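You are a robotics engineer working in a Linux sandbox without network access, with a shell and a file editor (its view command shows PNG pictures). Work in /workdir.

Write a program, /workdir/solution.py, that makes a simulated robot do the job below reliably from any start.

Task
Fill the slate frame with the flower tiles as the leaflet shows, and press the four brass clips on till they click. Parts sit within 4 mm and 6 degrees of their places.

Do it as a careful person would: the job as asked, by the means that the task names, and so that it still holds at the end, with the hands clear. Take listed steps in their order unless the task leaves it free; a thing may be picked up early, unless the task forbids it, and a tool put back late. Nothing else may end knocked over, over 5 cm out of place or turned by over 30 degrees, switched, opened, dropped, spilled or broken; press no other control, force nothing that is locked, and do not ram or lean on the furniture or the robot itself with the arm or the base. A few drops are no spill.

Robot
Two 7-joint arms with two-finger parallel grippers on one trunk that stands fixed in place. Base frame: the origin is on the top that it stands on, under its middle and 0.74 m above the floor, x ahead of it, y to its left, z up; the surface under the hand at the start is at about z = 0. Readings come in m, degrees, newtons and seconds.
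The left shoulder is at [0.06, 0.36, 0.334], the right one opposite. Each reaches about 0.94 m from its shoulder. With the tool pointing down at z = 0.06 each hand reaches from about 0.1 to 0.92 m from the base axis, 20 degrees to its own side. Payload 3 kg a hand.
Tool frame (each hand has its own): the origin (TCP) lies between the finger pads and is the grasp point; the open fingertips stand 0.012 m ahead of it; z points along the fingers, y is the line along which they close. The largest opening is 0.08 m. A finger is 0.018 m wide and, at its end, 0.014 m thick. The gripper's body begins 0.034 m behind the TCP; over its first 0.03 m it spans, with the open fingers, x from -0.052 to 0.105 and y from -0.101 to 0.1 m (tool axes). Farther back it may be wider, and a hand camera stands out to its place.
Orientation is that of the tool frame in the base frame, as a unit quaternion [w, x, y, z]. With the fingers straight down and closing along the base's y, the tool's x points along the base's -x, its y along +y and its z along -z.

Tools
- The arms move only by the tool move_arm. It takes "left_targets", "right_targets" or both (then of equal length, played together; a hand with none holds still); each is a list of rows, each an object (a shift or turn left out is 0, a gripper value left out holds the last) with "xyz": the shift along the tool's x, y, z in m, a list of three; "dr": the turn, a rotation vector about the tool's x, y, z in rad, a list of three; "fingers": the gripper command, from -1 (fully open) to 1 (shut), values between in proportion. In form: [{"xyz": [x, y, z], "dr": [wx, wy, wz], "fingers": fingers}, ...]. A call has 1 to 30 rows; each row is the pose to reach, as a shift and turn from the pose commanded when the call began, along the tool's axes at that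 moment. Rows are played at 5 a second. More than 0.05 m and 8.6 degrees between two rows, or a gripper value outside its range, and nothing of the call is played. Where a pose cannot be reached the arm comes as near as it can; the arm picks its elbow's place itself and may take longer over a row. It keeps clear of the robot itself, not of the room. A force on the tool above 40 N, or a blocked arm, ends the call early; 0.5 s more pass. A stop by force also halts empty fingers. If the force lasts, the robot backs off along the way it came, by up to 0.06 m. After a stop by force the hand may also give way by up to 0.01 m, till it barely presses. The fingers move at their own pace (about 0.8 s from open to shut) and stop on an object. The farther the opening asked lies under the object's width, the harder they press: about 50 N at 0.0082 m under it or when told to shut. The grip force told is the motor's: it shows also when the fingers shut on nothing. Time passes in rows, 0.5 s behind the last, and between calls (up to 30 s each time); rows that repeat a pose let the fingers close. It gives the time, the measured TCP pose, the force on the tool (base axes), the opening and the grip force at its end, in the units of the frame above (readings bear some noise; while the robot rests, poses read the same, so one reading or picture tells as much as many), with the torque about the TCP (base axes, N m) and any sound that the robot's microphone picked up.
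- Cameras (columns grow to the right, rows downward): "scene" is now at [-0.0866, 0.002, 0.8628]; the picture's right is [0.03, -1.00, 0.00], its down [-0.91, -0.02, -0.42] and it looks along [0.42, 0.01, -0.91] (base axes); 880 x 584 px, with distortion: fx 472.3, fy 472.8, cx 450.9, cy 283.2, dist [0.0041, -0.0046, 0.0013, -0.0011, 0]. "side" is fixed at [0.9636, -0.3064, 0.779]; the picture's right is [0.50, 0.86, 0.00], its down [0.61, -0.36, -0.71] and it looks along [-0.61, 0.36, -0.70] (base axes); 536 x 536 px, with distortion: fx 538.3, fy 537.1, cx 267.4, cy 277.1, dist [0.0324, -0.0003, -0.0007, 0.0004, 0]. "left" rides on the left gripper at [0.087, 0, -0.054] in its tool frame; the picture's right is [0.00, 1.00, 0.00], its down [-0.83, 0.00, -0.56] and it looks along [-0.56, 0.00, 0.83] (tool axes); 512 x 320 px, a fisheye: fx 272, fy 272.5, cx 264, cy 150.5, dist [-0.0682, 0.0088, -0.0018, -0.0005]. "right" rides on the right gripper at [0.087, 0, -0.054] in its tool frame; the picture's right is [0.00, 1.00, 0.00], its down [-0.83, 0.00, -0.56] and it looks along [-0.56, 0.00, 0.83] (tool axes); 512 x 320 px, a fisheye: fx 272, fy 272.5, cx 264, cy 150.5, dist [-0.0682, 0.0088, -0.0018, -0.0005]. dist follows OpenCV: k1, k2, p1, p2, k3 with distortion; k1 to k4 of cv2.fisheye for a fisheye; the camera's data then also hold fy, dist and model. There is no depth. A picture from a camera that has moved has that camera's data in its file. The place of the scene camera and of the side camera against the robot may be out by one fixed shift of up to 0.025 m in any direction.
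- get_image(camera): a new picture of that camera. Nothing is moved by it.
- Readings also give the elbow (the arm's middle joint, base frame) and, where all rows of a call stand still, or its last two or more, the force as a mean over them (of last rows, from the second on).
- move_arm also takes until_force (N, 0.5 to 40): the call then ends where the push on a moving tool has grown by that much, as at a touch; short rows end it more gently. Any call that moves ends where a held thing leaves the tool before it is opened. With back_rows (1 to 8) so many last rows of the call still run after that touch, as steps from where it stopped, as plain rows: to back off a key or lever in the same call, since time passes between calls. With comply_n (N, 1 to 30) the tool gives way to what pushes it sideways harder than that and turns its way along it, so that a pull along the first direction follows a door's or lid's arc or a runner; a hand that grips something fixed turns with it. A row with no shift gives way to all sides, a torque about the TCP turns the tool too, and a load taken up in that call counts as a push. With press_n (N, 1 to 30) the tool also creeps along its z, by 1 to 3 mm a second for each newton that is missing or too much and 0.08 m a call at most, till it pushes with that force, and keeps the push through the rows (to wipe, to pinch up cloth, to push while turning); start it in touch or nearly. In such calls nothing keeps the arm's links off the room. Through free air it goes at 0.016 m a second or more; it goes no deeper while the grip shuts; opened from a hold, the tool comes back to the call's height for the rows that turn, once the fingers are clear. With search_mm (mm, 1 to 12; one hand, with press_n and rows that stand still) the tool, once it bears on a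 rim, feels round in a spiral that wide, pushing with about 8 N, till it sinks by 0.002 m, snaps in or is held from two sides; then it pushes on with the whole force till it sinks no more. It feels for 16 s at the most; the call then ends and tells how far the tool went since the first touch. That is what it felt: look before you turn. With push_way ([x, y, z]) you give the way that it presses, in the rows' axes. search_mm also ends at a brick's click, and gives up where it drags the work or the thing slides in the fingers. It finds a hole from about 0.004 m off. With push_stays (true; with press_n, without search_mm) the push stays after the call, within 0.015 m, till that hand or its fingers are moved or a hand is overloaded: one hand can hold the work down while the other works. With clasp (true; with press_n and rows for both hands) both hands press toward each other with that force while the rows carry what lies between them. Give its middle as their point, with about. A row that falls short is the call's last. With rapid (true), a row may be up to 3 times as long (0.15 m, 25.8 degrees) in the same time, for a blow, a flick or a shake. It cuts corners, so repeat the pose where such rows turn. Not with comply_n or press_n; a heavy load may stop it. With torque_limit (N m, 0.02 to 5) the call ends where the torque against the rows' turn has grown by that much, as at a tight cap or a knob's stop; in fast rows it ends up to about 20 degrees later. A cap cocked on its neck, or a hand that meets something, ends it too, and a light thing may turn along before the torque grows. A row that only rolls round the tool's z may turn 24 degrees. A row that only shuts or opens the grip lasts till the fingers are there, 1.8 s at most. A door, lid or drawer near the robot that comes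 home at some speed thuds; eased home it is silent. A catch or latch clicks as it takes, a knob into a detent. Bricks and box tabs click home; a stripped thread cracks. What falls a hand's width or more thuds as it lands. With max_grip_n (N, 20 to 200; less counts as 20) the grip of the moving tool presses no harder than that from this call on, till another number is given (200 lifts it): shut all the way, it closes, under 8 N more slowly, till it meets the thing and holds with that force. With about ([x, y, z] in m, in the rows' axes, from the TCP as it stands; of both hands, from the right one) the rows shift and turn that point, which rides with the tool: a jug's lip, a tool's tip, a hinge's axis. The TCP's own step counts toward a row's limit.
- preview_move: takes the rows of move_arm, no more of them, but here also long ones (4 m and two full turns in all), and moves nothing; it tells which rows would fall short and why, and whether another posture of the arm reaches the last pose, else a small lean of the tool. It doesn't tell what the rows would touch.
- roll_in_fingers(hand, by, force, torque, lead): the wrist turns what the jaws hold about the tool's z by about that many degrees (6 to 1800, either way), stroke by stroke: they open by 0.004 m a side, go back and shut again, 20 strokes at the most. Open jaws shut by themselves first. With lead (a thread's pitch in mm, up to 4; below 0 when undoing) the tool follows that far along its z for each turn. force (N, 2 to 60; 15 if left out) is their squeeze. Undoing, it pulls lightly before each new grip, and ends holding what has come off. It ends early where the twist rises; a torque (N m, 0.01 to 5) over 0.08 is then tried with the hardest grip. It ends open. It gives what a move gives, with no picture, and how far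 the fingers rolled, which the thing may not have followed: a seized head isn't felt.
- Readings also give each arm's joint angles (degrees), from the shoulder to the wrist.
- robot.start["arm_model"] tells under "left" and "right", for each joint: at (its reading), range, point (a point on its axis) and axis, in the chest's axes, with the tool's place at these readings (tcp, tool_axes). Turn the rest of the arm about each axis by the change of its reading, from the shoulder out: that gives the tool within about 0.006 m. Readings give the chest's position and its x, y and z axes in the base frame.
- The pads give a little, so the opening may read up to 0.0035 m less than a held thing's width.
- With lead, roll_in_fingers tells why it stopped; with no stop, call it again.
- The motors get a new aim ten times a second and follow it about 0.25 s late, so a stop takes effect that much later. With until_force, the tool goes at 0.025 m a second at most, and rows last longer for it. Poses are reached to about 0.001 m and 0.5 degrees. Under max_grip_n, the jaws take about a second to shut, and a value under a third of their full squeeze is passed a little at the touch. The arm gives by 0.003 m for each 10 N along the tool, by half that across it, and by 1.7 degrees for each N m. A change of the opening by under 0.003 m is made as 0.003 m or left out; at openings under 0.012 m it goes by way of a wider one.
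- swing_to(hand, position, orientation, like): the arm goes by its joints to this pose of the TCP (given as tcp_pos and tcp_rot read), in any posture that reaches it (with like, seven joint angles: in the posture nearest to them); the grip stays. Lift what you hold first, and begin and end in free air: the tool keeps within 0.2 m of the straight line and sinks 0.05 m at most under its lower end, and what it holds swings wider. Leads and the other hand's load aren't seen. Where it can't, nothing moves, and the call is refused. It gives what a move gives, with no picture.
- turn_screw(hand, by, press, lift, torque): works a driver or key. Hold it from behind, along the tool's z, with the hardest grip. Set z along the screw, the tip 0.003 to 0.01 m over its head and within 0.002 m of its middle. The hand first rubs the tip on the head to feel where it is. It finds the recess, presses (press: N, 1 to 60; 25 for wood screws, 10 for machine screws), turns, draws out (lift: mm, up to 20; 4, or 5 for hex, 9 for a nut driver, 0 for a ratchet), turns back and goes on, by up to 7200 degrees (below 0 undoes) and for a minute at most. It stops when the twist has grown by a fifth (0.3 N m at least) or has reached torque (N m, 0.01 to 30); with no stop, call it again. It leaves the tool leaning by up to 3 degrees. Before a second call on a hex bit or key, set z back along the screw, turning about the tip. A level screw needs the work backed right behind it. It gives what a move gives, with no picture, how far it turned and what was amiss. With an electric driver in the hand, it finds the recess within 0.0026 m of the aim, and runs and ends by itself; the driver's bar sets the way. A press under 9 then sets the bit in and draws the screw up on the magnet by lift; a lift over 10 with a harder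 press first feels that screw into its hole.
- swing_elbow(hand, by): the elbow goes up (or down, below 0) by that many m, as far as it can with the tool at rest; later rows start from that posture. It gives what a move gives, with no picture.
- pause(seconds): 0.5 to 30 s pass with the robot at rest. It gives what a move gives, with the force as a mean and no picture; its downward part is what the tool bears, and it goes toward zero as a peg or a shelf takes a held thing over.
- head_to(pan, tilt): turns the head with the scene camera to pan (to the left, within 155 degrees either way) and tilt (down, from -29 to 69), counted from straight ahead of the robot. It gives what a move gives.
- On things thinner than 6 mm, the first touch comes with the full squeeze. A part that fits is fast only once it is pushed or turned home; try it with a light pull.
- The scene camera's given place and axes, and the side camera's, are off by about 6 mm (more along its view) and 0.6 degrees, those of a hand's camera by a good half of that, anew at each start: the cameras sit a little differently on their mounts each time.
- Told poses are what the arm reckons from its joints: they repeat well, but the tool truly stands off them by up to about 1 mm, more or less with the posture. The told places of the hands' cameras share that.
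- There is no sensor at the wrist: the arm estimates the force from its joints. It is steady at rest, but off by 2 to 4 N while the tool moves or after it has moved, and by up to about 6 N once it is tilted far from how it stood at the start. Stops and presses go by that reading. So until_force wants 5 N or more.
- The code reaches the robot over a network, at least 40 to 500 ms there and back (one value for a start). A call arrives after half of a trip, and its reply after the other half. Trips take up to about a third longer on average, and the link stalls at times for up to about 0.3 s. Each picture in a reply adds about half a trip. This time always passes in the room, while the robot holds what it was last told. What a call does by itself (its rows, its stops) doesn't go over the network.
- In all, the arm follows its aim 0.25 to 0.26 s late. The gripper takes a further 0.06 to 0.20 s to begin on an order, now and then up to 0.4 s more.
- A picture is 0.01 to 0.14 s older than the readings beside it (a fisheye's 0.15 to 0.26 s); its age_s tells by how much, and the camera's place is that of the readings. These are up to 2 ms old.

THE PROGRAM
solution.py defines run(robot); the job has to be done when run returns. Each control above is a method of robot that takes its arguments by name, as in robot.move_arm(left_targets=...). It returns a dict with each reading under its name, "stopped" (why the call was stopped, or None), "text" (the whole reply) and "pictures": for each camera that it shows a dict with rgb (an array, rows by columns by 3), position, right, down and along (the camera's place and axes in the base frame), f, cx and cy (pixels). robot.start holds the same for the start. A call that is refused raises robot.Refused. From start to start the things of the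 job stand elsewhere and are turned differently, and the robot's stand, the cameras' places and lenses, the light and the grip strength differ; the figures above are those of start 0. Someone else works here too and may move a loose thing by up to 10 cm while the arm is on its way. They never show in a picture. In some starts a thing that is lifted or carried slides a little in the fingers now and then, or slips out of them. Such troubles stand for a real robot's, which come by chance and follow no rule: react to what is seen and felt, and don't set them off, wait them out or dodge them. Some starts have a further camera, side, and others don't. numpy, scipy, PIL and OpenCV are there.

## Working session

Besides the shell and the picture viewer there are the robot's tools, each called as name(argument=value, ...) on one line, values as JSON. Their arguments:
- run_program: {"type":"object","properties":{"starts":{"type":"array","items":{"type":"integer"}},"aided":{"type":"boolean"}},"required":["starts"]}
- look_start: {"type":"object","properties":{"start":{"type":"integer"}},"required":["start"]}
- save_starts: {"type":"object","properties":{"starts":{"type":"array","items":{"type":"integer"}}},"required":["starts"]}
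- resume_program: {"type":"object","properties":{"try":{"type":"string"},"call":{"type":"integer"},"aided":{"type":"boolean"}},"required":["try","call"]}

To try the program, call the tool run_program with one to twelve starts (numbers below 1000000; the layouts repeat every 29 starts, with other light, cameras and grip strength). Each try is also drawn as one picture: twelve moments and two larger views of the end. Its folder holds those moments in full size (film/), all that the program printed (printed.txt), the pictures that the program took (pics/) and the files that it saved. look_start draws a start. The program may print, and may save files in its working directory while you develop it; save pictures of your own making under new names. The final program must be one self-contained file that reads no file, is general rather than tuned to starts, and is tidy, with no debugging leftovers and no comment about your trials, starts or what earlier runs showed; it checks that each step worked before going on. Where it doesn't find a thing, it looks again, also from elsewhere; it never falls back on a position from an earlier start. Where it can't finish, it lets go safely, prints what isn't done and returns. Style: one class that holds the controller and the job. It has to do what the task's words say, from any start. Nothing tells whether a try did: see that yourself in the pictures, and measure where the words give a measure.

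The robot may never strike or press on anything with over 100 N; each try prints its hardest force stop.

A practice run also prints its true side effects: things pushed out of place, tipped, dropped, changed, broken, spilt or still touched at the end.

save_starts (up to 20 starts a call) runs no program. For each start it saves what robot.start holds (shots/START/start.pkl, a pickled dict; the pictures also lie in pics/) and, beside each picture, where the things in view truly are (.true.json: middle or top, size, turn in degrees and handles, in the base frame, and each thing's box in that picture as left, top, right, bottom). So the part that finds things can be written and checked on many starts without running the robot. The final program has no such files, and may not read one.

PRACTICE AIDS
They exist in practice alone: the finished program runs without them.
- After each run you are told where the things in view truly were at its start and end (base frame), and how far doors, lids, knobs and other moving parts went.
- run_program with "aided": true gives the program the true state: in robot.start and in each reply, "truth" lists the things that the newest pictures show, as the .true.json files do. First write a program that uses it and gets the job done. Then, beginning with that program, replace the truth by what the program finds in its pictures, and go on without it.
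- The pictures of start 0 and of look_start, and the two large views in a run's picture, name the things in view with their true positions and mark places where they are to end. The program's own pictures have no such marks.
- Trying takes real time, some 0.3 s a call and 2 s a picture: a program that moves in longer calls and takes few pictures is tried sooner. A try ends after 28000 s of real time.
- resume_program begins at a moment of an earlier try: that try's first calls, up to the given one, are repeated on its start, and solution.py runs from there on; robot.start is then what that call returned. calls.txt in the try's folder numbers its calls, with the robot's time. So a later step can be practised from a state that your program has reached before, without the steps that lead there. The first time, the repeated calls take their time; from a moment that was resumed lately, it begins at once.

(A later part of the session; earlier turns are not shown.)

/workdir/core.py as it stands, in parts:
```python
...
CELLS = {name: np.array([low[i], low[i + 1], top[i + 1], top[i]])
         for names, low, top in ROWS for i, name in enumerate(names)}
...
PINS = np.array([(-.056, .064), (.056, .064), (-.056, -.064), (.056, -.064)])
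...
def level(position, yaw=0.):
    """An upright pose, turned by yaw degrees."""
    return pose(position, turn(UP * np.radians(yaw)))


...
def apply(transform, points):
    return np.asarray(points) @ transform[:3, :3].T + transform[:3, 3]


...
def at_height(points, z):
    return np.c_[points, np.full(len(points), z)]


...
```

View /workdir/runs/035_start97/film.png

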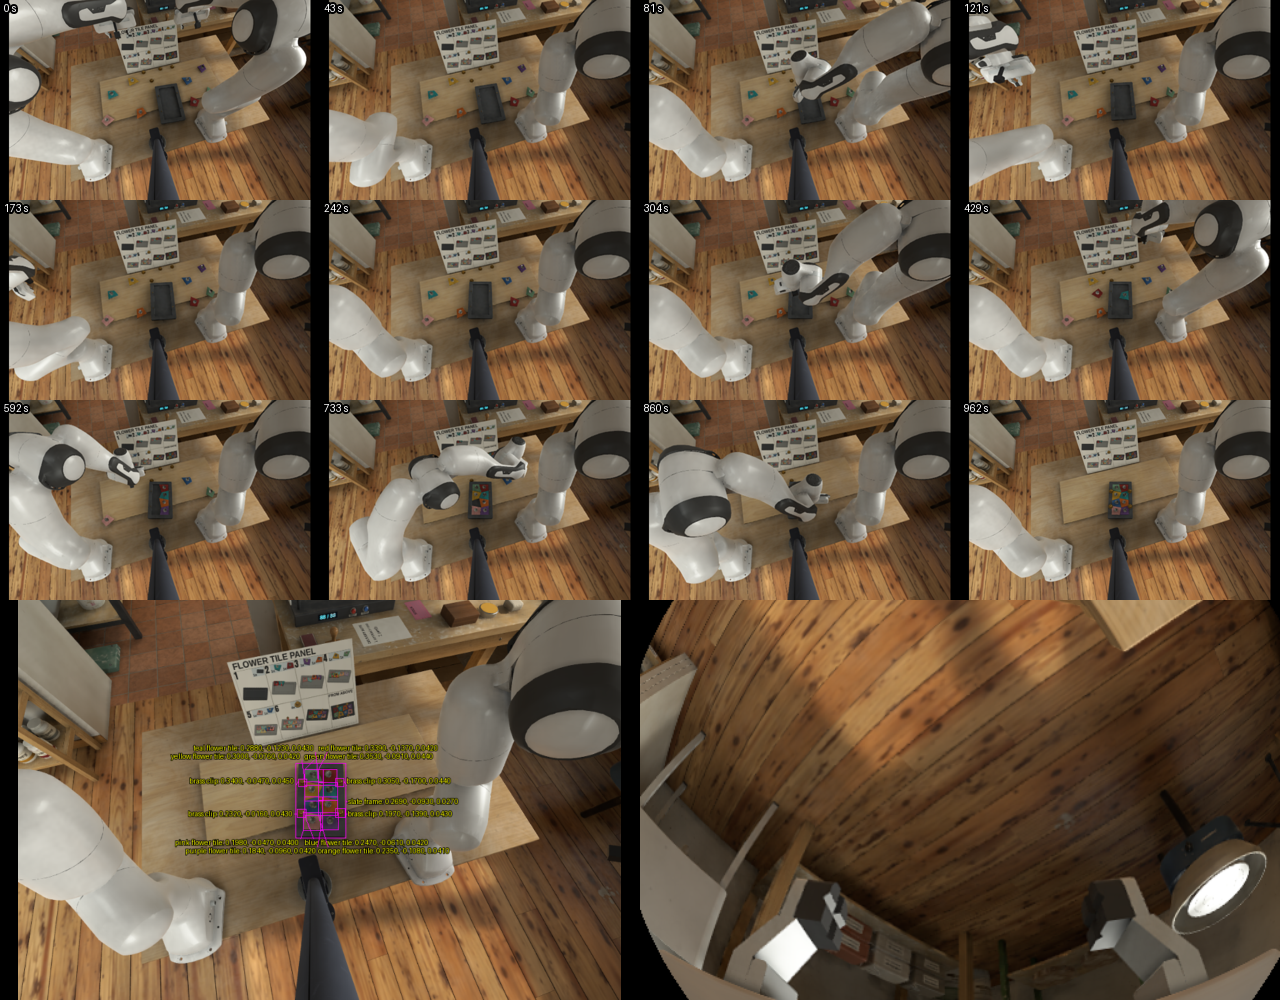

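run_program(starts=[99,100,101,102,103,104,105,106,107,108,109,110], aided=false)

```text
start 99: the program ran to its end; ended at 945 s after 530 calls; force stops 0; side effects: none; picture: runs/036_start99/film.png
truly, at the start (base frame, m): slate frame middle [0.32, -0.12, 0.028], turned -90.0 degrees; green flower tile middle [0.242, -0.446, 0.028], turned 51.0 degrees; yellow flower tile middle [0.49, 0.07, 0.026], turned -153.0 degrees; blue flower tile middle [0.468, -0.305, 0.028], turned -22.0 degrees; pink flower tile middle [0.258, 0.232, 0.026], turned -135.0 degrees; red flower tile middle [0.168, -0.148, 0.014], turned 163.0 degrees; teal flower tile middle [0.456, 0.222, 0.028], turned 47.0 degrees; orange flower tile middle [0.177, 0.028, 0.021], turned -52.0 degrees; purple flower tile middle [0.39, -0.467, 0.028], turned 52.0 degrees; brass clip middle [0.409, 0.074, 0.02], turned 2.0 degrees; brass clip middle [0.37, -0.338, 0.02], turned -164.0 degrees; brass clip middle [0.325, 0.092, 0.02], turned -78.0 degrees; brass clip middle [0.495, -0.205, 0.02], turned 132.0 degrees; tile panel leaflet middle [0.656, -0.083, 0.133], turned -89.0 degrees; panel ware board middle [0.375, -0.12, 0.006], turned -90.0 degrees; rubber stamp middle [0.848, -0.31, 0.179], turned -90.0 degrees
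truly, at the end (base frame, m): slate frame middle [0.32, -0.12, 0.028], turned -90.0 degrees; green flower tile middle [0.297, -0.039, 0.044], turned -90.0 degrees; yellow flower tile middle [0.296, -0.092, 0.042], turned -90.0 degrees; blue flower tile middle [0.296, -0.15, 0.044], turned -90.0 degrees; pink flower tile middle [0.296, -0.201, 0.042], turned -90.0 degrees; red flower tile middle [0.344, -0.04, 0.042], turned -90.0 degrees; teal flower tile middle [0.344, -0.093, 0.044], turned -90.0 degrees; orange flower tile middle [0.344, -0.149, 0.042], turned -90.0 degrees; purple flower tile middle [0.347, -0.201, 0.044], turned -90.0 degrees; brass clip middle [0.384, -0.064, 0.045], turned -28.0 degrees; brass clip middle [0.256, -0.176, 0.045], turned 76.0 degrees; brass clip middle [0.256, -0.064, 0.045], turned 43.0 degrees; brass clip middle [0.384, -0.176, 0.045], turned -64.0 degrees
red: the grasp missed
red: it lies otherwise than was thought
All tiles and clips are fitted.

start 100: the program ran to its end; ended at 1104 s after 639 calls; force stops 0; side effects: none; picture: runs/036_start100/film.png
truly, at the start (base frame, m): slate frame middle [0.222, 0.02, 0.027], turned -178.0 degrees; green flower tile middle [0.226, -0.276, 0.028], turned -175.0 degrees; yellow flower tile middle [0.35, 0.176, 0.026], turned 38.0 degrees; blue flower tile middle [0.342, -0.144, 0.028], turned 129.0 degrees; pink flower tile middle [0.217, 0.418, 0.026], turned -38.0 degrees; red flower tile middle [0.154, -0.155, 0.014], turned -22.0 degrees; teal flower tile middle [0.386, 0.399, 0.028], turned -124.0 degrees; orange flower tile middle [0.232, 0.159, 0.026], turned 107.0 degrees; purple flower tile middle [0.357, -0.309, 0.028], turned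 -94.0 degrees; brass clip middle [0.487, 0.205, 0.02], turned 143.0 degrees; brass clip middle [0.458, -0.018, 0.02], turned -154.0 degrees; brass clip middle [0.443, -0.186, 0.02], turned 130.0 degrees; brass clip middle [0.478, -0.097, 0.02], turned -95.0 degrees; tile panel leaflet middle [0.645, 0.002, 0.133], turned -91.0 degrees; rubber stamp middle [0.848, -0.16, 0.179], turned -90.0 degrees; panel ware board middle [0.348, 0.011, 0.006], turned -88.0 degrees
truly, at the end (base frame, m): slate frame middle [0.252, -0.013, 0.027], turned -174.0 degrees; green flower tile middle [0.329, 0.019, 0.044], turned -175.0 degrees; yellow flower tile middle [0.275, 0.013, 0.041], turned -175.0 degrees; blue flower tile middle [0.22, 0.009, 0.042], turned -174.0 degrees; pink flower tile middle [0.169, 0.004, 0.04], turned -174.0 degrees; red flower tile middle [0.334, -0.028, 0.042], turned -174.0 degrees; teal flower tile middle [0.281, -0.034, 0.043], turned -174.0 degrees; orange flower tile middle [0.225, -0.04, 0.041], turned -173.0 degrees; purple flower tile middle [0.173, -0.049, 0.042], turned -174.0 degrees; brass clip middle [0.189, 0.045, 0.043], turned 45.0 degrees; brass clip middle [0.314, -0.071, 0.044], turned -74.0 degrees; brass clip middle [0.202, -0.083, 0.043], turned 78.0 degrees; brass clip middle [0.301, 0.056, 0.044], turned -162.0 degrees
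pink: it didn't go in
blue: it slipped out of the fingers
All tiles and clips are fitted.

start 101: the program ran to its end; ended at 1119 s after 656 calls; force stops 0; side effects: none; picture: runs/036_start101/film.png
truly, at the start (base frame, m): slate frame middle [0.242, -0.167, 0.027], turned 167.0 degrees; green flower tile middle [0.214, -0.511, 0.028], turned 149.0 degrees; yellow flower tile middle [0.45, -0.018, 0.026], turned -176.0 degrees; blue flower tile middle [0.385, -0.356, 0.028], turned -62.0 degrees; pink flower tile middle [0.197, 0.249, 0.026], turned 84.0 degrees; red flower tile middle [0.252, -0.35, 0.026], turned -110.0 degrees; teal flower tile middle [0.479, 0.095, 0.028], turned -44.0 degrees; orange flower tile middle [0.228, 0.011, 0.026], turned 68.0 degrees; purple flower tile middle [0.401, -0.466, 0.028], turned 162.0 degrees; brass clip middle [0.442, -0.089, 0.02], turned -3.0 degrees; brass clip middle [0.485, -0.204, 0.02], turned 175.0 degrees; brass clip middle [0.494, -0.298, 0.02], turned -37.0 degrees; brass clip middle [0.479, -0.142, 0.02], turned 104.0 degrees; tile panel leaflet middle [0.657, -0.173, 0.133], turned -90.0 degrees; rubber stamp middle [0.848, -0.36, 0.179], turned -90.0 degrees; panel ware board middle [0.365, -0.141, 0.006], turned -90.0 degrees
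truly, at the end (base frame, m): slate frame middle [0.275, -0.136, 0.027], turned 158.0 degrees; green flower tile middle [0.358, -0.144, 0.044], turned 158.0 degrees; yellow flower tile middle [0.308, -0.124, 0.042], turned 158.0 degrees; blue flower tile middle [0.257, -0.102, 0.043], turned 159.0 degrees; pink flower tile middle [0.209, -0.084, 0.041], turned 159.0 degrees; red flower tile middle [0.341, -0.187, 0.042], turned 158.0 degrees; teal flower tile middle [0.292, -0.169, 0.043], turned 158.0 degrees; orange flower tile middle [0.24, -0.148, 0.041], turned 158.0 degrees; purple flower tile middle [0.19, -0.131, 0.042], turned 158.0 degrees; brass clip middle [0.351, -0.097, 0.045], turned 20.0 degrees; brass clip middle [0.303, -0.216, 0.044], turned 108.0 degrees; brass clip middle [0.199, -0.175, 0.043], turned 111.0 degrees; brass clip middle [0.247, -0.056, 0.043], turned 23.0 degrees
green: it slipped out of the fingers
All tiles and clips are fitted.

start 102: the program ran to its end; ended at 1575 s after 818 calls; force stops 0; side effects: none; picture: runs/036_start102/film.png
truly, at the start (base frame, m): slate frame middle [0.32, -0.12, 0.028], turned -90.0 degrees; green flower tile middle [0.255, -0.516, 0.028], turned 34.0 degrees; yellow flower tile middle [0.483, -0.007, 0.026], turned 146.0 degrees; blue flower tile middle [0.467, -0.329, 0.028], turned 127.0 degrees; pink flower tile middle [0.198, 0.207, 0.023], turned 16.0 degrees; red flower tile middle [0.318, -0.352, 0.026], turned 167.0 degrees; teal flower tile middle [0.409, 0.235, 0.028], turned 105.0 degrees; orange flower tile middle [0.264, 0.079, 0.026], turned -50.0 degrees; purple flower tile middle [0.449, -0.442, 0.028], turned 17.0 degrees; brass clip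 middle [0.473, 0.101, 0.02], turned -144.0 degrees; brass clip middle [0.455, -0.135, 0.02], turned 173.0 degrees; brass clip middle [0.508, -0.172, 0.02], turned 139.0 degrees; brass clip middle [0.523, -0.223, 0.02], turned 180.0 degrees; tile panel leaflet middle [0.652, -0.12, 0.133], turned -90.0 degrees; rubber stamp middle [0.848, -0.31, 0.179], turned -90.0 degrees; panel ware board middle [0.375, -0.12, 0.006], turned -90.0 degrees
truly, at the end (base frame, m): slate frame middle [0.32, -0.12, 0.028], turned -90.0 degrees; green flower tile middle [0.297, -0.039, 0.044], turned -90.0 degrees; yellow flower tile middle [0.295, -0.092, 0.042], turned -90.0 degrees; blue flower tile middle [0.296, -0.146, 0.044], turned -90.0 degrees; pink flower tile middle [0.295, -0.197, 0.042], turned -90.0 degrees; red flower tile middle [0.344, -0.04, 0.042], turned -90.0 degrees; teal flower tile middle [0.344, -0.093, 0.044], turned -90.0 degrees; orange flower tile middle [0.344, -0.148, 0.042], turned -90.0 degrees; purple flower tile middle [0.347, -0.201, 0.044], turned -90.0 degrees; brass clip middle [0.256, -0.064, 0.045], turned -173.0 degrees; brass clip middle [0.384, -0.176, 0.045], turned 21.0 degrees; brass clip middle [0.384, -0.064, 0.045], turned -116.0 degrees; brass clip middle [0.256, -0.176, 0.045], turned -90.0 degrees
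pink: it didn't go in
pink: it clings to a finger
pink: it wasn't found
pink: it wasn't found
blue: the fingers didn't get to it
blue: the fingers didn't get to it
blue: it didn't go in
All tiles and clips are fitted.

start 103: the program ran to its end; ended at 855 s after 456 calls; force stops 0; side effects: none; picture: runs/036_start103/film.png
truly, at the start (base frame, m): slate frame middle [0.32, -0.07, 0.028], turned -90.0 degrees; green flower tile middle [0.218, -0.378, 0.028], turned -49.0 degrees; yellow flower tile middle [0.491, 0.15, 0.026], turned 96.0 degrees; blue flower tile middle [0.363, -0.274, 0.028], turned 0.0 degrees; pink flower tile middle [0.204, 0.287, 0.025], turned -145.0 degrees; red flower tile middle [0.172, -0.225, 0.014], turned 40.0 degrees; teal flower tile middle [0.366, 0.292, 0.028], turned -102.0 degrees; orange flower tile middle [0.178, 0.079, 0.02], turned -129.0 degrees; purple flower tile middle [0.369, -0.475, 0.028], turned -75.0 degrees; brass clip middle [0.347, 0.147, 0.02], turned 137.0 degrees; brass clip middle [0.456, 0.08, 0.02], turned 97.0 degrees; brass clip middle [0.507, -0.235, 0.02], turned -176.0 degrees; brass clip middle [0.432, -0.104, 0.02], turned 25.0 degrees; tile panel leaflet middle [0.652, -0.07, 0.133], turned -90.0 degrees; panel ware board middle [0.375, -0.07, 0.006], turned -90.0 degrees; rubber stamp middle [0.848, -0.26, 0.179], turned -90.0 degrees
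truly, at the end (base frame, m): slate frame middle [0.32, -0.07, 0.028], turned -90.0 degrees; green flower tile middle [0.296, 0.01, 0.044], turned -90.0 degrees; yellow flower tile middle [0.296, -0.043, 0.042], turned -90.0 degrees; blue flower tile middle [0.296, -0.097, 0.044], turned -90.0 degrees; pink flower tile middle [0.296, -0.15, 0.042], turned -90.0 degrees; red flower tile middle [0.343, 0.011, 0.042], turned -90.0 degrees; teal flower tile middle [0.344, -0.042, 0.044], turned -90.0 degrees; orange flower tile middle [0.344, -0.099, 0.042], turned -90.0 degrees; purple flower tile middle [0.347, -0.151, 0.044], turned -90.0 degrees; brass clip middle [0.256, -0.014, 0.045], turned -104.0 degrees; brass clip middle [0.384, -0.014, 0.045], turned 98.0 degrees; brass clip middle [0.256, -0.126, 0.045], turned -175.0 degrees; brass clip middle [0.384, -0.126, 0.045], turned -156.0 degrees
All tiles and clips are fitted.

start 104: the program ran to its end; ended at 809 s after 456 calls; force stops 0; side effects: none; picture: runs/036_start104/film.png
truly, at the start (base frame, m): slate frame middle [0.32, -0.07, 0.028], turned -90.0 degrees; green flower tile middle [0.235, -0.388, 0.028], turned 133.0 degrees; yellow flower tile middle [0.369, 0.125, 0.026], turned -125.0 degrees; blue flower tile middle [0.363, -0.274, 0.028], turned 0.0 degrees; pink flower tile middle [0.287, 0.26, 0.026], turned 153.0 degrees; red flower tile middle [0.198, -0.285, 0.023], turned 122.0 degrees; teal flower tile middle [0.411, 0.275, 0.028], turned 121.0 degrees; orange flower tile middle [0.167, 0.179, 0.014], turned -68.0 degrees; purple flower tile middle [0.343, -0.482, 0.028], turned 10.0 degrees; brass clip middle [0.467, -0.231, 0.02], turned 93.0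 degrees; brass clip middle [0.479, 0.044, 0.02], turned 154.0 degrees; brass clip middle [0.497, 0.1, 0.02], turned 141.0 degrees; brass clip middle [0.521, -0.083, 0.02], turned -116.0 degrees; tile panel leaflet middle [0.652, -0.07, 0.133], turned -90.0 degrees; rubber stamp middle [0.848, -0.26, 0.179], turned -90.0 degrees; panel ware board middle [0.375, -0.07, 0.006], turned -90.0 degrees
truly, at the end (base frame, m): slate frame middle [0.32, -0.07, 0.028], turned -90.0 degrees; green flower tile middle [0.297, 0.011, 0.044], turned -90.0 degrees; yellow flower tile middle [0.296, -0.043, 0.042], turned -90.0 degrees; blue flower tile middle [0.296, -0.098, 0.044], turned -90.0 degrees; pink flower tile middle [0.296, -0.15, 0.042], turned -90.0 degrees; red flower tile middle [0.344, 0.011, 0.042], turned -90.0 degrees; teal flower tile middle [0.344, -0.042, 0.044], turned -90.0 degrees; orange flower tile middle [0.344, -0.098, 0.042], turned -90.0 degrees; purple flower tile middle [0.347, -0.15, 0.044], turned -90.0 degrees; brass clip middle [0.384, -0.126, 0.045], turned 94.0 degrees; brass clip middle [0.384, -0.014, 0.045], turned 125.0 degrees; brass clip middle [0.256, -0.014, 0.045], turned -23.0 degrees; brass clip middle [0.256, -0.126, 0.045], turned 154.0 degrees
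All tiles and clips are fitted.

start 105: the program ran to its end; ended at 806 s after 480 calls; force stops 0; side effects: none; picture: runs/036_start105/film.png
truly, at the start (base frame, m): slate frame middle [0.32, -0.12, 0.028], turned -90.0 degrees; green flower tile middle [0.241, -0.447, 0.028], turned -108.0 degrees; yellow flower tile middle [0.435, 0.081, 0.026], turned -123.0 degrees; blue flower tile middle [0.498, -0.321, 0.028], turned 129.0 degrees; pink flower tile middle [0.247, 0.191, 0.026], turned -154.0 degrees; red flower tile middle [0.188, -0.325, 0.022], turned -68.0 degrees; teal flower tile middle [0.386, 0.229, 0.028], turned -155.0 degrees; orange flower tile middle [0.178, 0.074, 0.02], turned -122.0 degrees; purple flower tile middle [0.458, -0.434, 0.028], turned 121.0 degrees; brass clip middle [0.473, -0.24, 0.02], turned -103.0 degrees; brass clip middle [0.395, -0.34, 0.02], turned -54.0 degrees; brass clip middle [0.501, -0.124, 0.02], turned -23.0 degrees; brass clip middle [0.438, -0.174, 0.02], turned 35.0 degrees; tile panel leaflet middle [0.652, -0.12, 0.133], turned -90.0 degrees; panel ware board middle [0.375, -0.12, 0.006], turned -90.0 degrees
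truly, at the end (base frame, m): slate frame middle [0.32, -0.12, 0.028], turned -90.0 degrees; green flower tile middle [0.296, -0.039, 0.044], turned -90.0 degrees; yellow flower tile middle [0.296, -0.094, 0.042], turned -90.0 degrees; blue flower tile middle [0.296, -0.15, 0.044], turned -90.0 degrees; pink flower tile middle [0.295, -0.201, 0.042], turned -90.0 degrees; red flower tile middle [0.344, -0.041, 0.042], turned -90.0 degrees; teal flower tile middle [0.344, -0.093, 0.044], turned -90.0 degrees; orange flower tile middle [0.344, -0.148, 0.042], turned -90.0 degrees; purple flower tile middle [0.347, -0.201, 0.044], turned -90.0 degrees; brass clip middle [0.256, -0.064, 0.045], turned -28.0 degrees; brass clip middle [0.256, -0.176, 0.045], turned -131.0 degrees; brass clip middle [0.384, -0.064, 0.045], turned 68.0 degrees; brass clip middle [0.384, -0.176, 0.045], turned 125.0 degrees
teal: it lies otherwise than was thought
teal: it lies otherwise than was thought
All tiles and clips are fitted.

start 106: the program ran to its end; ended at 750 s after 439 calls; force stops 0; side effects: none; picture: runs/036_start106/film.png
truly, at the start (base frame, m): slate frame middle [0.32, -0.12, 0.028], turned -90.0 degrees; green flower tile middle [0.199, -0.462, 0.026], turned 146.0 degrees; yellow flower tile middle [0.369, 0.075, 0.026], turned -125.0 degrees; blue flower tile middle [0.363, -0.324, 0.028], turned 0.0 degrees; pink flower tile middle [0.306, 0.241, 0.026], turned -60.0 degrees; red flower tile middle [0.261, -0.328, 0.026], turned -110.0 degrees; teal flower tile middle [0.421, 0.249, 0.028], turned 40.0 degrees; orange flower tile middle [0.196, 0.096, 0.023], turned -130.0 degrees; purple flower tile middle [0.423, -0.468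, 0.028], turned -121.0 degrees; brass clip middle [0.489, 0.064, 0.02], turned -30.0 degrees; brass clip middle [0.437, -0.156, 0.02], turned 128.0 degrees; brass clip middle [0.514, 0.005, 0.02], turned 31.0 degrees; brass clip middle [0.503, -0.289, 0.02], turned 83.0 degrees; tile panel leaflet middle [0.655, -0.199, 0.133], turned -90.0 degrees; panel ware board middle [0.375, -0.12, 0.006], turned -90.0 degrees
truly, at the end (base frame, m): slate frame middle [0.32, -0.12, 0.028], turned -90.0 degrees; green flower tile middle [0.296, -0.04, 0.044], turned -90.0 degrees; yellow flower tile middle [0.297, -0.095, 0.042], turned -90.0 degrees; blue flower tile middle [0.295, -0.15, 0.044], turned -90.0 degrees; pink flower tile middle [0.295, -0.201, 0.042], turned -90.0 degrees; red flower tile middle [0.344, -0.042, 0.042], turned -90.0 degrees; teal flower tile middle [0.344, -0.095, 0.044], turned -90.0 degrees; orange flower tile middle [0.344, -0.15, 0.042], turned -90.0 degrees; purple flower tile middle [0.347, -0.202, 0.044], turned -90.0 degrees; brass clip middle [0.256, -0.064, 0.045], turned 135.0 degrees; brass clip middle [0.384, -0.176, 0.045], turned 129.0 degrees; brass clip middle [0.384, -0.064, 0.045], turned 47.0 degrees; brass clip middle [0.256, -0.176, 0.045], turned 82.0 degrees
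All tiles and clips are fitted.

start 107: the program ran to its end; ended at 755 s after 449 calls; force stops 0; side effects: none; picture: runs/036_start107/film.png
truly, at the start (base frame, m): slate frame middle [0.32, -0.07, 0.028], turned -90.0 degrees; green flower tile middle [0.201, -0.36, 0.026], turned -106.0 degrees; yellow flower tile middle [0.369, 0.125, 0.026], turned -125.0 degrees; blue flower tile middle [0.431, -0.277, 0.028], turned 42.0 degrees; pink flower tile middle [0.164, 0.234, 0.014], turned 39.0 degrees; red flower tile middle [0.169, -0.06, 0.014], turned 30.0 degrees; teal flower tile middle [0.36, 0.277, 0.028], turned -26.0 degrees; orange flower tile middle [0.255, 0.319, 0.026], turned -2.0 degrees; purple flower tile middle [0.433, -0.387, 0.028], turned -135.0 degrees; brass clip middle [0.522, 0.028, 0.02], turned -78.0 degrees; brass clip middle [0.519, 0.08, 0.02], turned 176.0 degrees; brass clip middle [0.518, -0.123, 0.02], turned 25.0 degrees; brass clip middle [0.522, -0.04, 0.02], turned 163.0 degrees; tile panel leaflet middle [0.652, -0.07, 0.133], turned -90.0 degrees; panel ware board middle [0.375, -0.07, 0.006], turned -90.0 degrees; rubber stamp middle [0.848, -0.26, 0.179], turned -90.0 degrees
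truly, at the end (base frame, m): slate frame middle [0.32, -0.07, 0.028], turned -90.0 degrees; green flower tile middle [0.297, 0.01, 0.044], turned -90.0 degrees; yellow flower tile middle [0.296, -0.043, 0.042], turned -90.0 degrees; blue flower tile middle [0.295, -0.098, 0.044], turned -90.0 degrees; pink flower tile middle [0.297, -0.151, 0.042], turned -90.0 degrees; red flower tile middle [0.344, 0.011, 0.042], turned -90.0 degrees; teal flower tile middle [0.344, -0.043, 0.044], turned -90.0 degrees; orange flower tile middle [0.344, -0.099, 0.042], turned -90.0 degrees; purple flower tile middle [0.348, -0.151, 0.044], turned -90.0 degrees; brass clip middle [0.256, -0.014, 0.045], turned 102.0 degrees; brass clip middle [0.256, -0.126, 0.045], turned -5.0 degrees; brass clip middle [0.384, -0.126, 0.045], turned 23.0 degrees; brass clip middle [0.384, -0.014, 0.045], turned 165.0 degrees
All tiles and clips are fitted.

start 108: the program ran to its end; ended at 1213 s after 571 calls; force stops 0; side effects: none; picture: runs/036_start108/film.png
truly, at the start (base frame, m): slate frame middle [0.21, -0.138, 0.027], turned 3.0 degrees; green flower tile middle [0.262, -0.483, 0.028], turned 39.0 degrees; yellow flower tile middle [0.355, 0.04, 0.026], turned -126.0 degrees; blue flower tile middle [0.457, -0.167, 0.028], turned -133.0 degrees; pink flower tile middle [0.244, 0.208, 0.026], turned -170.0 degrees; red flower tile middle [0.225, -0.367, 0.026], turned 102.0 degrees; teal flower tile middle [0.376, 0.247, 0.028], turned 75.0 degrees; orange flower tile middle [0.162, 0.017, 0.019], turned -1.0 degrees; purple flower tile middle [0.457, -0.4, 0.028], turned -18.0 degrees; brass clip middle [0.493, -0.056, 0.02], turned -125.0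 degrees; brass clip middle [0.476, 0.027, 0.02], turned -113.0 degrees; brass clip middle [0.494, -0.249, 0.02], turned 60.0 degrees; brass clip middle [0.438, -0.277, 0.02], turned -91.0 degrees; tile panel leaflet middle [0.652, -0.138, 0.133], turned -90.0 degrees; rubber stamp middle [0.848, -0.36, 0.179], turned -90.0 degrees; panel ware board middle [0.356, -0.155, 0.006], turned -91.0 degrees
truly, at the end (base frame, m): slate frame middle [0.272, -0.169, 0.027], turned 19.0 degrees; green flower tile middle [0.203, -0.217, 0.042], turned 19.0 degrees; yellow flower tile middle [0.253, -0.2, 0.041], turned 19.0 degrees; blue flower tile middle [0.305, -0.183, 0.043], turned 19.0 degrees; pink flower tile middle [0.355, -0.166, 0.042], turned 19.0 degrees; red flower tile middle [0.187, -0.173, 0.04], turned 19.0 degrees; teal flower tile middle [0.237, -0.155, 0.042], turned 19.0 degrees; orange flower tile middle [0.29, -0.137, 0.042], turned 19.0 degrees; purple flower tile middle [0.339, -0.117, 0.044], turned 19.0 degrees; brass clip middle [0.304, -0.09, 0.044], turned 90.0 degrees; brass clip middle [0.198, -0.127, 0.043], turned -33.0 degrees; brass clip middle [0.24, -0.248, 0.043], turned -116.0 degrees; brass clip middle [0.345, -0.211, 0.045], turned -147.0 degrees
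All tiles and clips are fitted.

start 109: the program ran to its end; ended at 1055 s after 605 calls; force stops 3, the hardest at 40 N; side effects: none; picture: runs/036_start109/film.png
truly, at the start (base frame, m): slate frame middle [0.24, -0.15, 0.028], turned 119.0 degrees; green flower tile middle [0.201, -0.535, 0.026], turned -55.0 degrees; yellow flower tile middle [0.476, 0.013, 0.026], turned -144.0 degrees; blue flower tile middle [0.363, -0.374, 0.028], turned 0.0 degrees; pink flower tile middle [0.226, 0.192, 0.026], turned 144.0 degrees; red flower tile middle [0.193, -0.416, 0.022], turned -163.0 degrees; teal flower tile middle [0.385, 0.183, 0.028], turned -51.0 degrees; orange flower tile middle [0.174, 0.052, 0.014], turned 1.0 degrees; purple flower tile middle [0.383, -0.558, 0.028], turned -173.0 degrees; brass clip middle [0.491, -0.102, 0.02], turned -67.0 degrees; brass clip middle [0.517, -0.208, 0.02], turned 144.0 degrees; brass clip middle [0.445, -0.319, 0.02], turned -156.0 degrees; brass clip middle [0.478, -0.159, 0.02], turned 91.0 degrees; tile panel leaflet middle [0.658, -0.123, 0.133], turned -89.0 degrees; panel ware board middle [0.375, -0.17, 0.006], turned -90.0 degrees; rubber stamp middle [0.848, -0.36, 0.179], turned -90.0 degrees
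truly, at the end (base frame, m): slate frame middle [0.286, -0.161, 0.028], turned 117.0 degrees; green flower tile middle [0.344, -0.221, 0.044], turned 117.0 degrees; yellow flower tile middle [0.319, -0.173, 0.042], turned 117.0 degrees; blue flower tile middle [0.295, -0.124, 0.044], turned 117.0 degrees; pink flower tile middle [0.272, -0.078, 0.042], turned 117.0 degrees; red flower tile middle [0.301, -0.244, 0.042], turned 117.0 degrees; teal flower tile middle [0.277, -0.197, 0.044], turned 117.0 degrees; orange flower tile middle [0.253, -0.147, 0.042], turned 118.0 degrees; purple flower tile middle [0.226, -0.102, 0.044], turned 118.0 degrees; brass clip middle [0.318, -0.082, 0.045], turned 125.0 degrees; brass clip middle [0.204, -0.14, 0.045], turned 80.0 degrees; brass clip middle [0.254, -0.24, 0.045], turned -23.0 degrees; brass clip middle [0.368, -0.182, 0.045], turned -92.0 degrees
All tiles and clips are fitted.

start 110: the program ran to its end; ended at 736 s after 427 calls; force stops 0; side effects: none; picture: runs/036_start110/film.png
truly, at the start (base frame, m): slate frame middle [0.32, 0.03, 0.028], turned -90.0 degrees; green flower tile middle [0.277, -0.312, 0.028], turned 45.0 degrees; yellow flower tile middle [0.326, 0.254, 0.026], turned -43.0 degrees; blue flower tile middle [0.435, -0.173, 0.028], turned 91.0 degrees; pink flower tile middle [0.248, 0.364, 0.026], turned -96.0 degrees; red flower tile middle [0.17, -0.1, 0.014], turned -165.0 degrees; teal flower tile middle [0.496, 0.251, 0.028], turned 90.0 degrees; orange flower tile middle [0.175, 0.263, 0.014], turned -30.0 degrees; purple flower tile middle [0.427, -0.358, 0.028], turned 170.0 degrees; brass clip middle [0.488, 0.118, 0.02], turned -106.0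 degrees; brass clip middle [0.437, 0.053, 0.02], turned 8.0 degrees; brass clip middle [0.33, -0.169, 0.02], turned 50.0 degrees; brass clip middle [0.506, 0.013, 0.02], turned -62.0 degrees; tile panel leaflet middle [0.659, 0.044, 0.133], turned -91.0 degrees; rubber stamp middle [0.848, -0.16, 0.179], turned -90.0 degrees; ink pad middle [0.888, -0.07, 0.147], turned 0.0 degrees
truly, at the end (base frame, m): slate frame middle [0.32, 0.03, 0.028], turned -90.0 degrees; green flower tile middle [0.297, 0.111, 0.044], turned -90.0 degrees; yellow flower tile middle [0.298, 0.056, 0.042], turned -90.0 degrees; blue flower tile middle [0.295, 0.001, 0.044], turned -90.0 degrees; pink flower tile middle [0.295, -0.051, 0.042], turned -90.0 degrees; red flower tile middle [0.344, 0.111, 0.042], turned -90.0 degrees; teal flower tile middle [0.345, 0.056, 0.044], turned -90.0 degrees; orange flower tile middle [0.344, 0.001, 0.042], turned -90.0 degrees; purple flower tile middle [0.347, -0.051, 0.044], turned -90.0 degrees; brass clip middle [0.256, 0.086, 0.045], turned -76.0 degrees; brass clip middle [0.384, 0.086, 0.045], turned 8.0 degrees; brass clip middle [0.256, -0.026, 0.045], turned -73.0 degrees; brass clip middle [0.384, -0.026, 0.045], turned 117.0 degrees
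All tiles and clips are fitted.
```

```bash
cd /workdir && cp solution.py final_036.py
cat > meas.py <<'E'
"""python3 meas.py FILE: each line = start, frame x y yaw, then green yellow blue pink red teal orange purple (x y yaw), then 4 clips (x y); mm"""
import sys
from core import *
N="green yellow blue pink red teal orange purple".split()
for line in open(sys.argv[1]):
    a=np.array(line.split(),float); F=level([*a[1:3]/1e3,0],a[3]); T=a[4:28].reshape(8,3); C=a[28:].reshape(4,2); E={}
    for n,t in zip(N,T):
        mid=(CELLS[n].min(0)+CELLS[n].max(0))/2
        E[n]=np.hypot(*(apply(F,[*mid,0])[:2]*1e3-t[:2]))
    w=max(E,key=E.get)
    print(int(a[0]),'worst tile %s %.1f mm'%(w,E[w]),'turn %.0f'%np.abs((T[:,2]-a[3]+180)%360-180).max(),'clips %.1f mm'%cdist(apply(F,at_height(PINS,0))[:,:2]*1e3,C).min(1).max())
E
cat > m036.txt <<'E'
99 320 -120 -90 297 -39 -90 296 -92 -90 296 -150 -90 296 -201 -90 344 -40 -90 344 -93 -90 344 -149 -90 347 -201 -90 384 -64 256 -176 256 -64 384 -176
100 252 -13 -174 329 19 -175 275 13 -175 220 9 -174 169 4 -174 334 -28 -174 281 -34 -174 225 -40 -173 173 -49 -174 189 45 314 -71 202 -83 301 56
101 275 -136 158 358 -144 158 308 -124 158 257 -102 159 209 -84 159 341 -187 158 292 -169 158 240 -148 158 190 -131 158 351 -97 303 -216 199 -175 247 -56
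102 320 -120 -90 297 -39 -90 295 -92 -90 296 -146 -90 295 -197 -90 344 -40 -90 344 -93 -90 344 -148 -90 347 -201 -90 256 -64 384 -176 384 -64 256 -176
103 320 -70 -90 296 10 -90 296 -43 -90 296 -97 -90 296 -150 -90 343 11 -90 344 -42 -90 344 -99 -90 347 -151 -90 256 -14 384 -14 256 -126 384 -126
104 320 -70 -90 297 11 -90 296 -43 -90 296 -98 -90 296 -150 -90 344 11 -90 344 -42 -90 344 -98 -90 347 -150 -90 384 -126 384 -14 256 -14 256 -126
105 320 -120 -90 296 -39 -90 296 -94 -90 296 -150 -90 295 -201 -90 344 -41 -90 344 -93 -90 344 -148 -90 347 -201 -90 256 -64 256 -176 384 -64 384 -176
106 320 -120 -90 296 -40 -90 297 -95 -90 295 -150 -90 295 -201 -90 344 -42 -90 344 -95 -90 344 -150 -90 347 -202 -90 256 -64 384 -176 384 -64 256 -176
107 320 -70 -90 297 10 -90 296 -43 -90 295 -98 -90 297 -151 -90 344 11 -90 344 -43 -90 344 -99 -90 348 -151 -90 256 -14 256 -126 384 -126 384 -14
108 272 -169 19 203 -217 19 253 -200 19 305 -183 19 355 -166 19 187 -173 19 237 -155 19 290 -137 19 339 -117 19 304 -90 198 -127 240 -248 345 -211
109 286 -161 117 344 -221 117 319 -173 117 295 -124 117 272 -78 117 301 -244 117 277 -197 117 253 -147 118 226 -102 118 318 -82 204 -140 254 -240 368 -182
110 320 30 -90 297 111 -90 298 56 -90 295 1 -90 295 -51 -90 344 111 -90 345 56 -90 344 1 -90 347 -51 -90 256 86 384 86 256 -26 384 -26
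E
python3 meas.py m036.txt; grep -n -i "stop" runs/036_start109/calls.txt | cut -c1-220 | head -8; head -c 600 runs/036_start102/calls.txt; cat tr.sh
```

```text
99 worst tile blue 1.6 mm turn 0 clips 0.0 mm
100 worst tile purple 1.4 mm turn 1 clips 1.1 mm
101 worst tile pink 1.0 mm turn 1 clips 0.6 mm
102 worst tile pink 3.5 mm turn 0 clips 0.0 mm
103 worst tile blue 1.6 mm turn 0 clips 0.0 mm
104 worst tile green 1.1 mm turn 0 clips 0.0 mm
105 worst tile red 1.6 mm turn 0 clips 0.0 mm
106 worst tile red 2.5 mm turn 0 clips 0.0 mm
107 worst tile pink 1.6 mm turn 0 clips 0.0 mm
108 worst tile blue 1.9 mm turn 0 clips 0.8 mm
109 worst tile orange 1.4 mm turn 1 clips 0.5 mm
110 worst tile yellow 2.1 mm turn 0 clips 0.0 mm
1 1.0 s move_arm
2 1.8 s move_arm
3 4.4 s swing_to
4 7.0 s swing_to
5 8.8 s move_arm
6 11.2 s swing_to
7 11.3 s get_image
8 13.1 s swing_to
9 13.2 s get_image
10 16.4 s swing_to
11 20.1 s swing_to
12 21.9 s move_arm
13 24.5 s swing_to
14 26.9 s swing_to
15 27.0 s get_image
16 29.0 s swing_to
17 29.1 s get_image
18 35.2 s swing_to
19 38.2 s swing_to
20 39.5 s swing_to
21 41.7 s swing_to
22 44.5 s swing_to
23 46.6 s swing_to
24 49.2 s swing_to
25 50.9 s swing_to
26 51.0 s get_image
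27 53.3 s swing_to
28 53.4 s get_image
29 55.6 s swing_to
30 55.7 s get_image
31 58.1 s swing_to
32 58.2 s get_imag#!/bin/sh
# tr.sh RUN pattern before after [nth]
f=$(ls -d /workdir/runs/$1*|head -1)/trace.txt
n=$(grep -n -- "$2" $f | sed -n "${5:-1}p" | cut -d: -f1)
sed -n "$((n-$3)),$((n+$4))p" $f | sed -e "s/, /,/g; s/  */ /g; s/'until_force'/uf/; s/stopped: //; s/stops so far: [0-9]*,the hardest at [0-9]* N//; s/the force on the tool changed by as much as was asked.*/TOUCH/; s/the force on the tool passed its limit.*/LIMIT/" | cut -c1-${W:-230}
```

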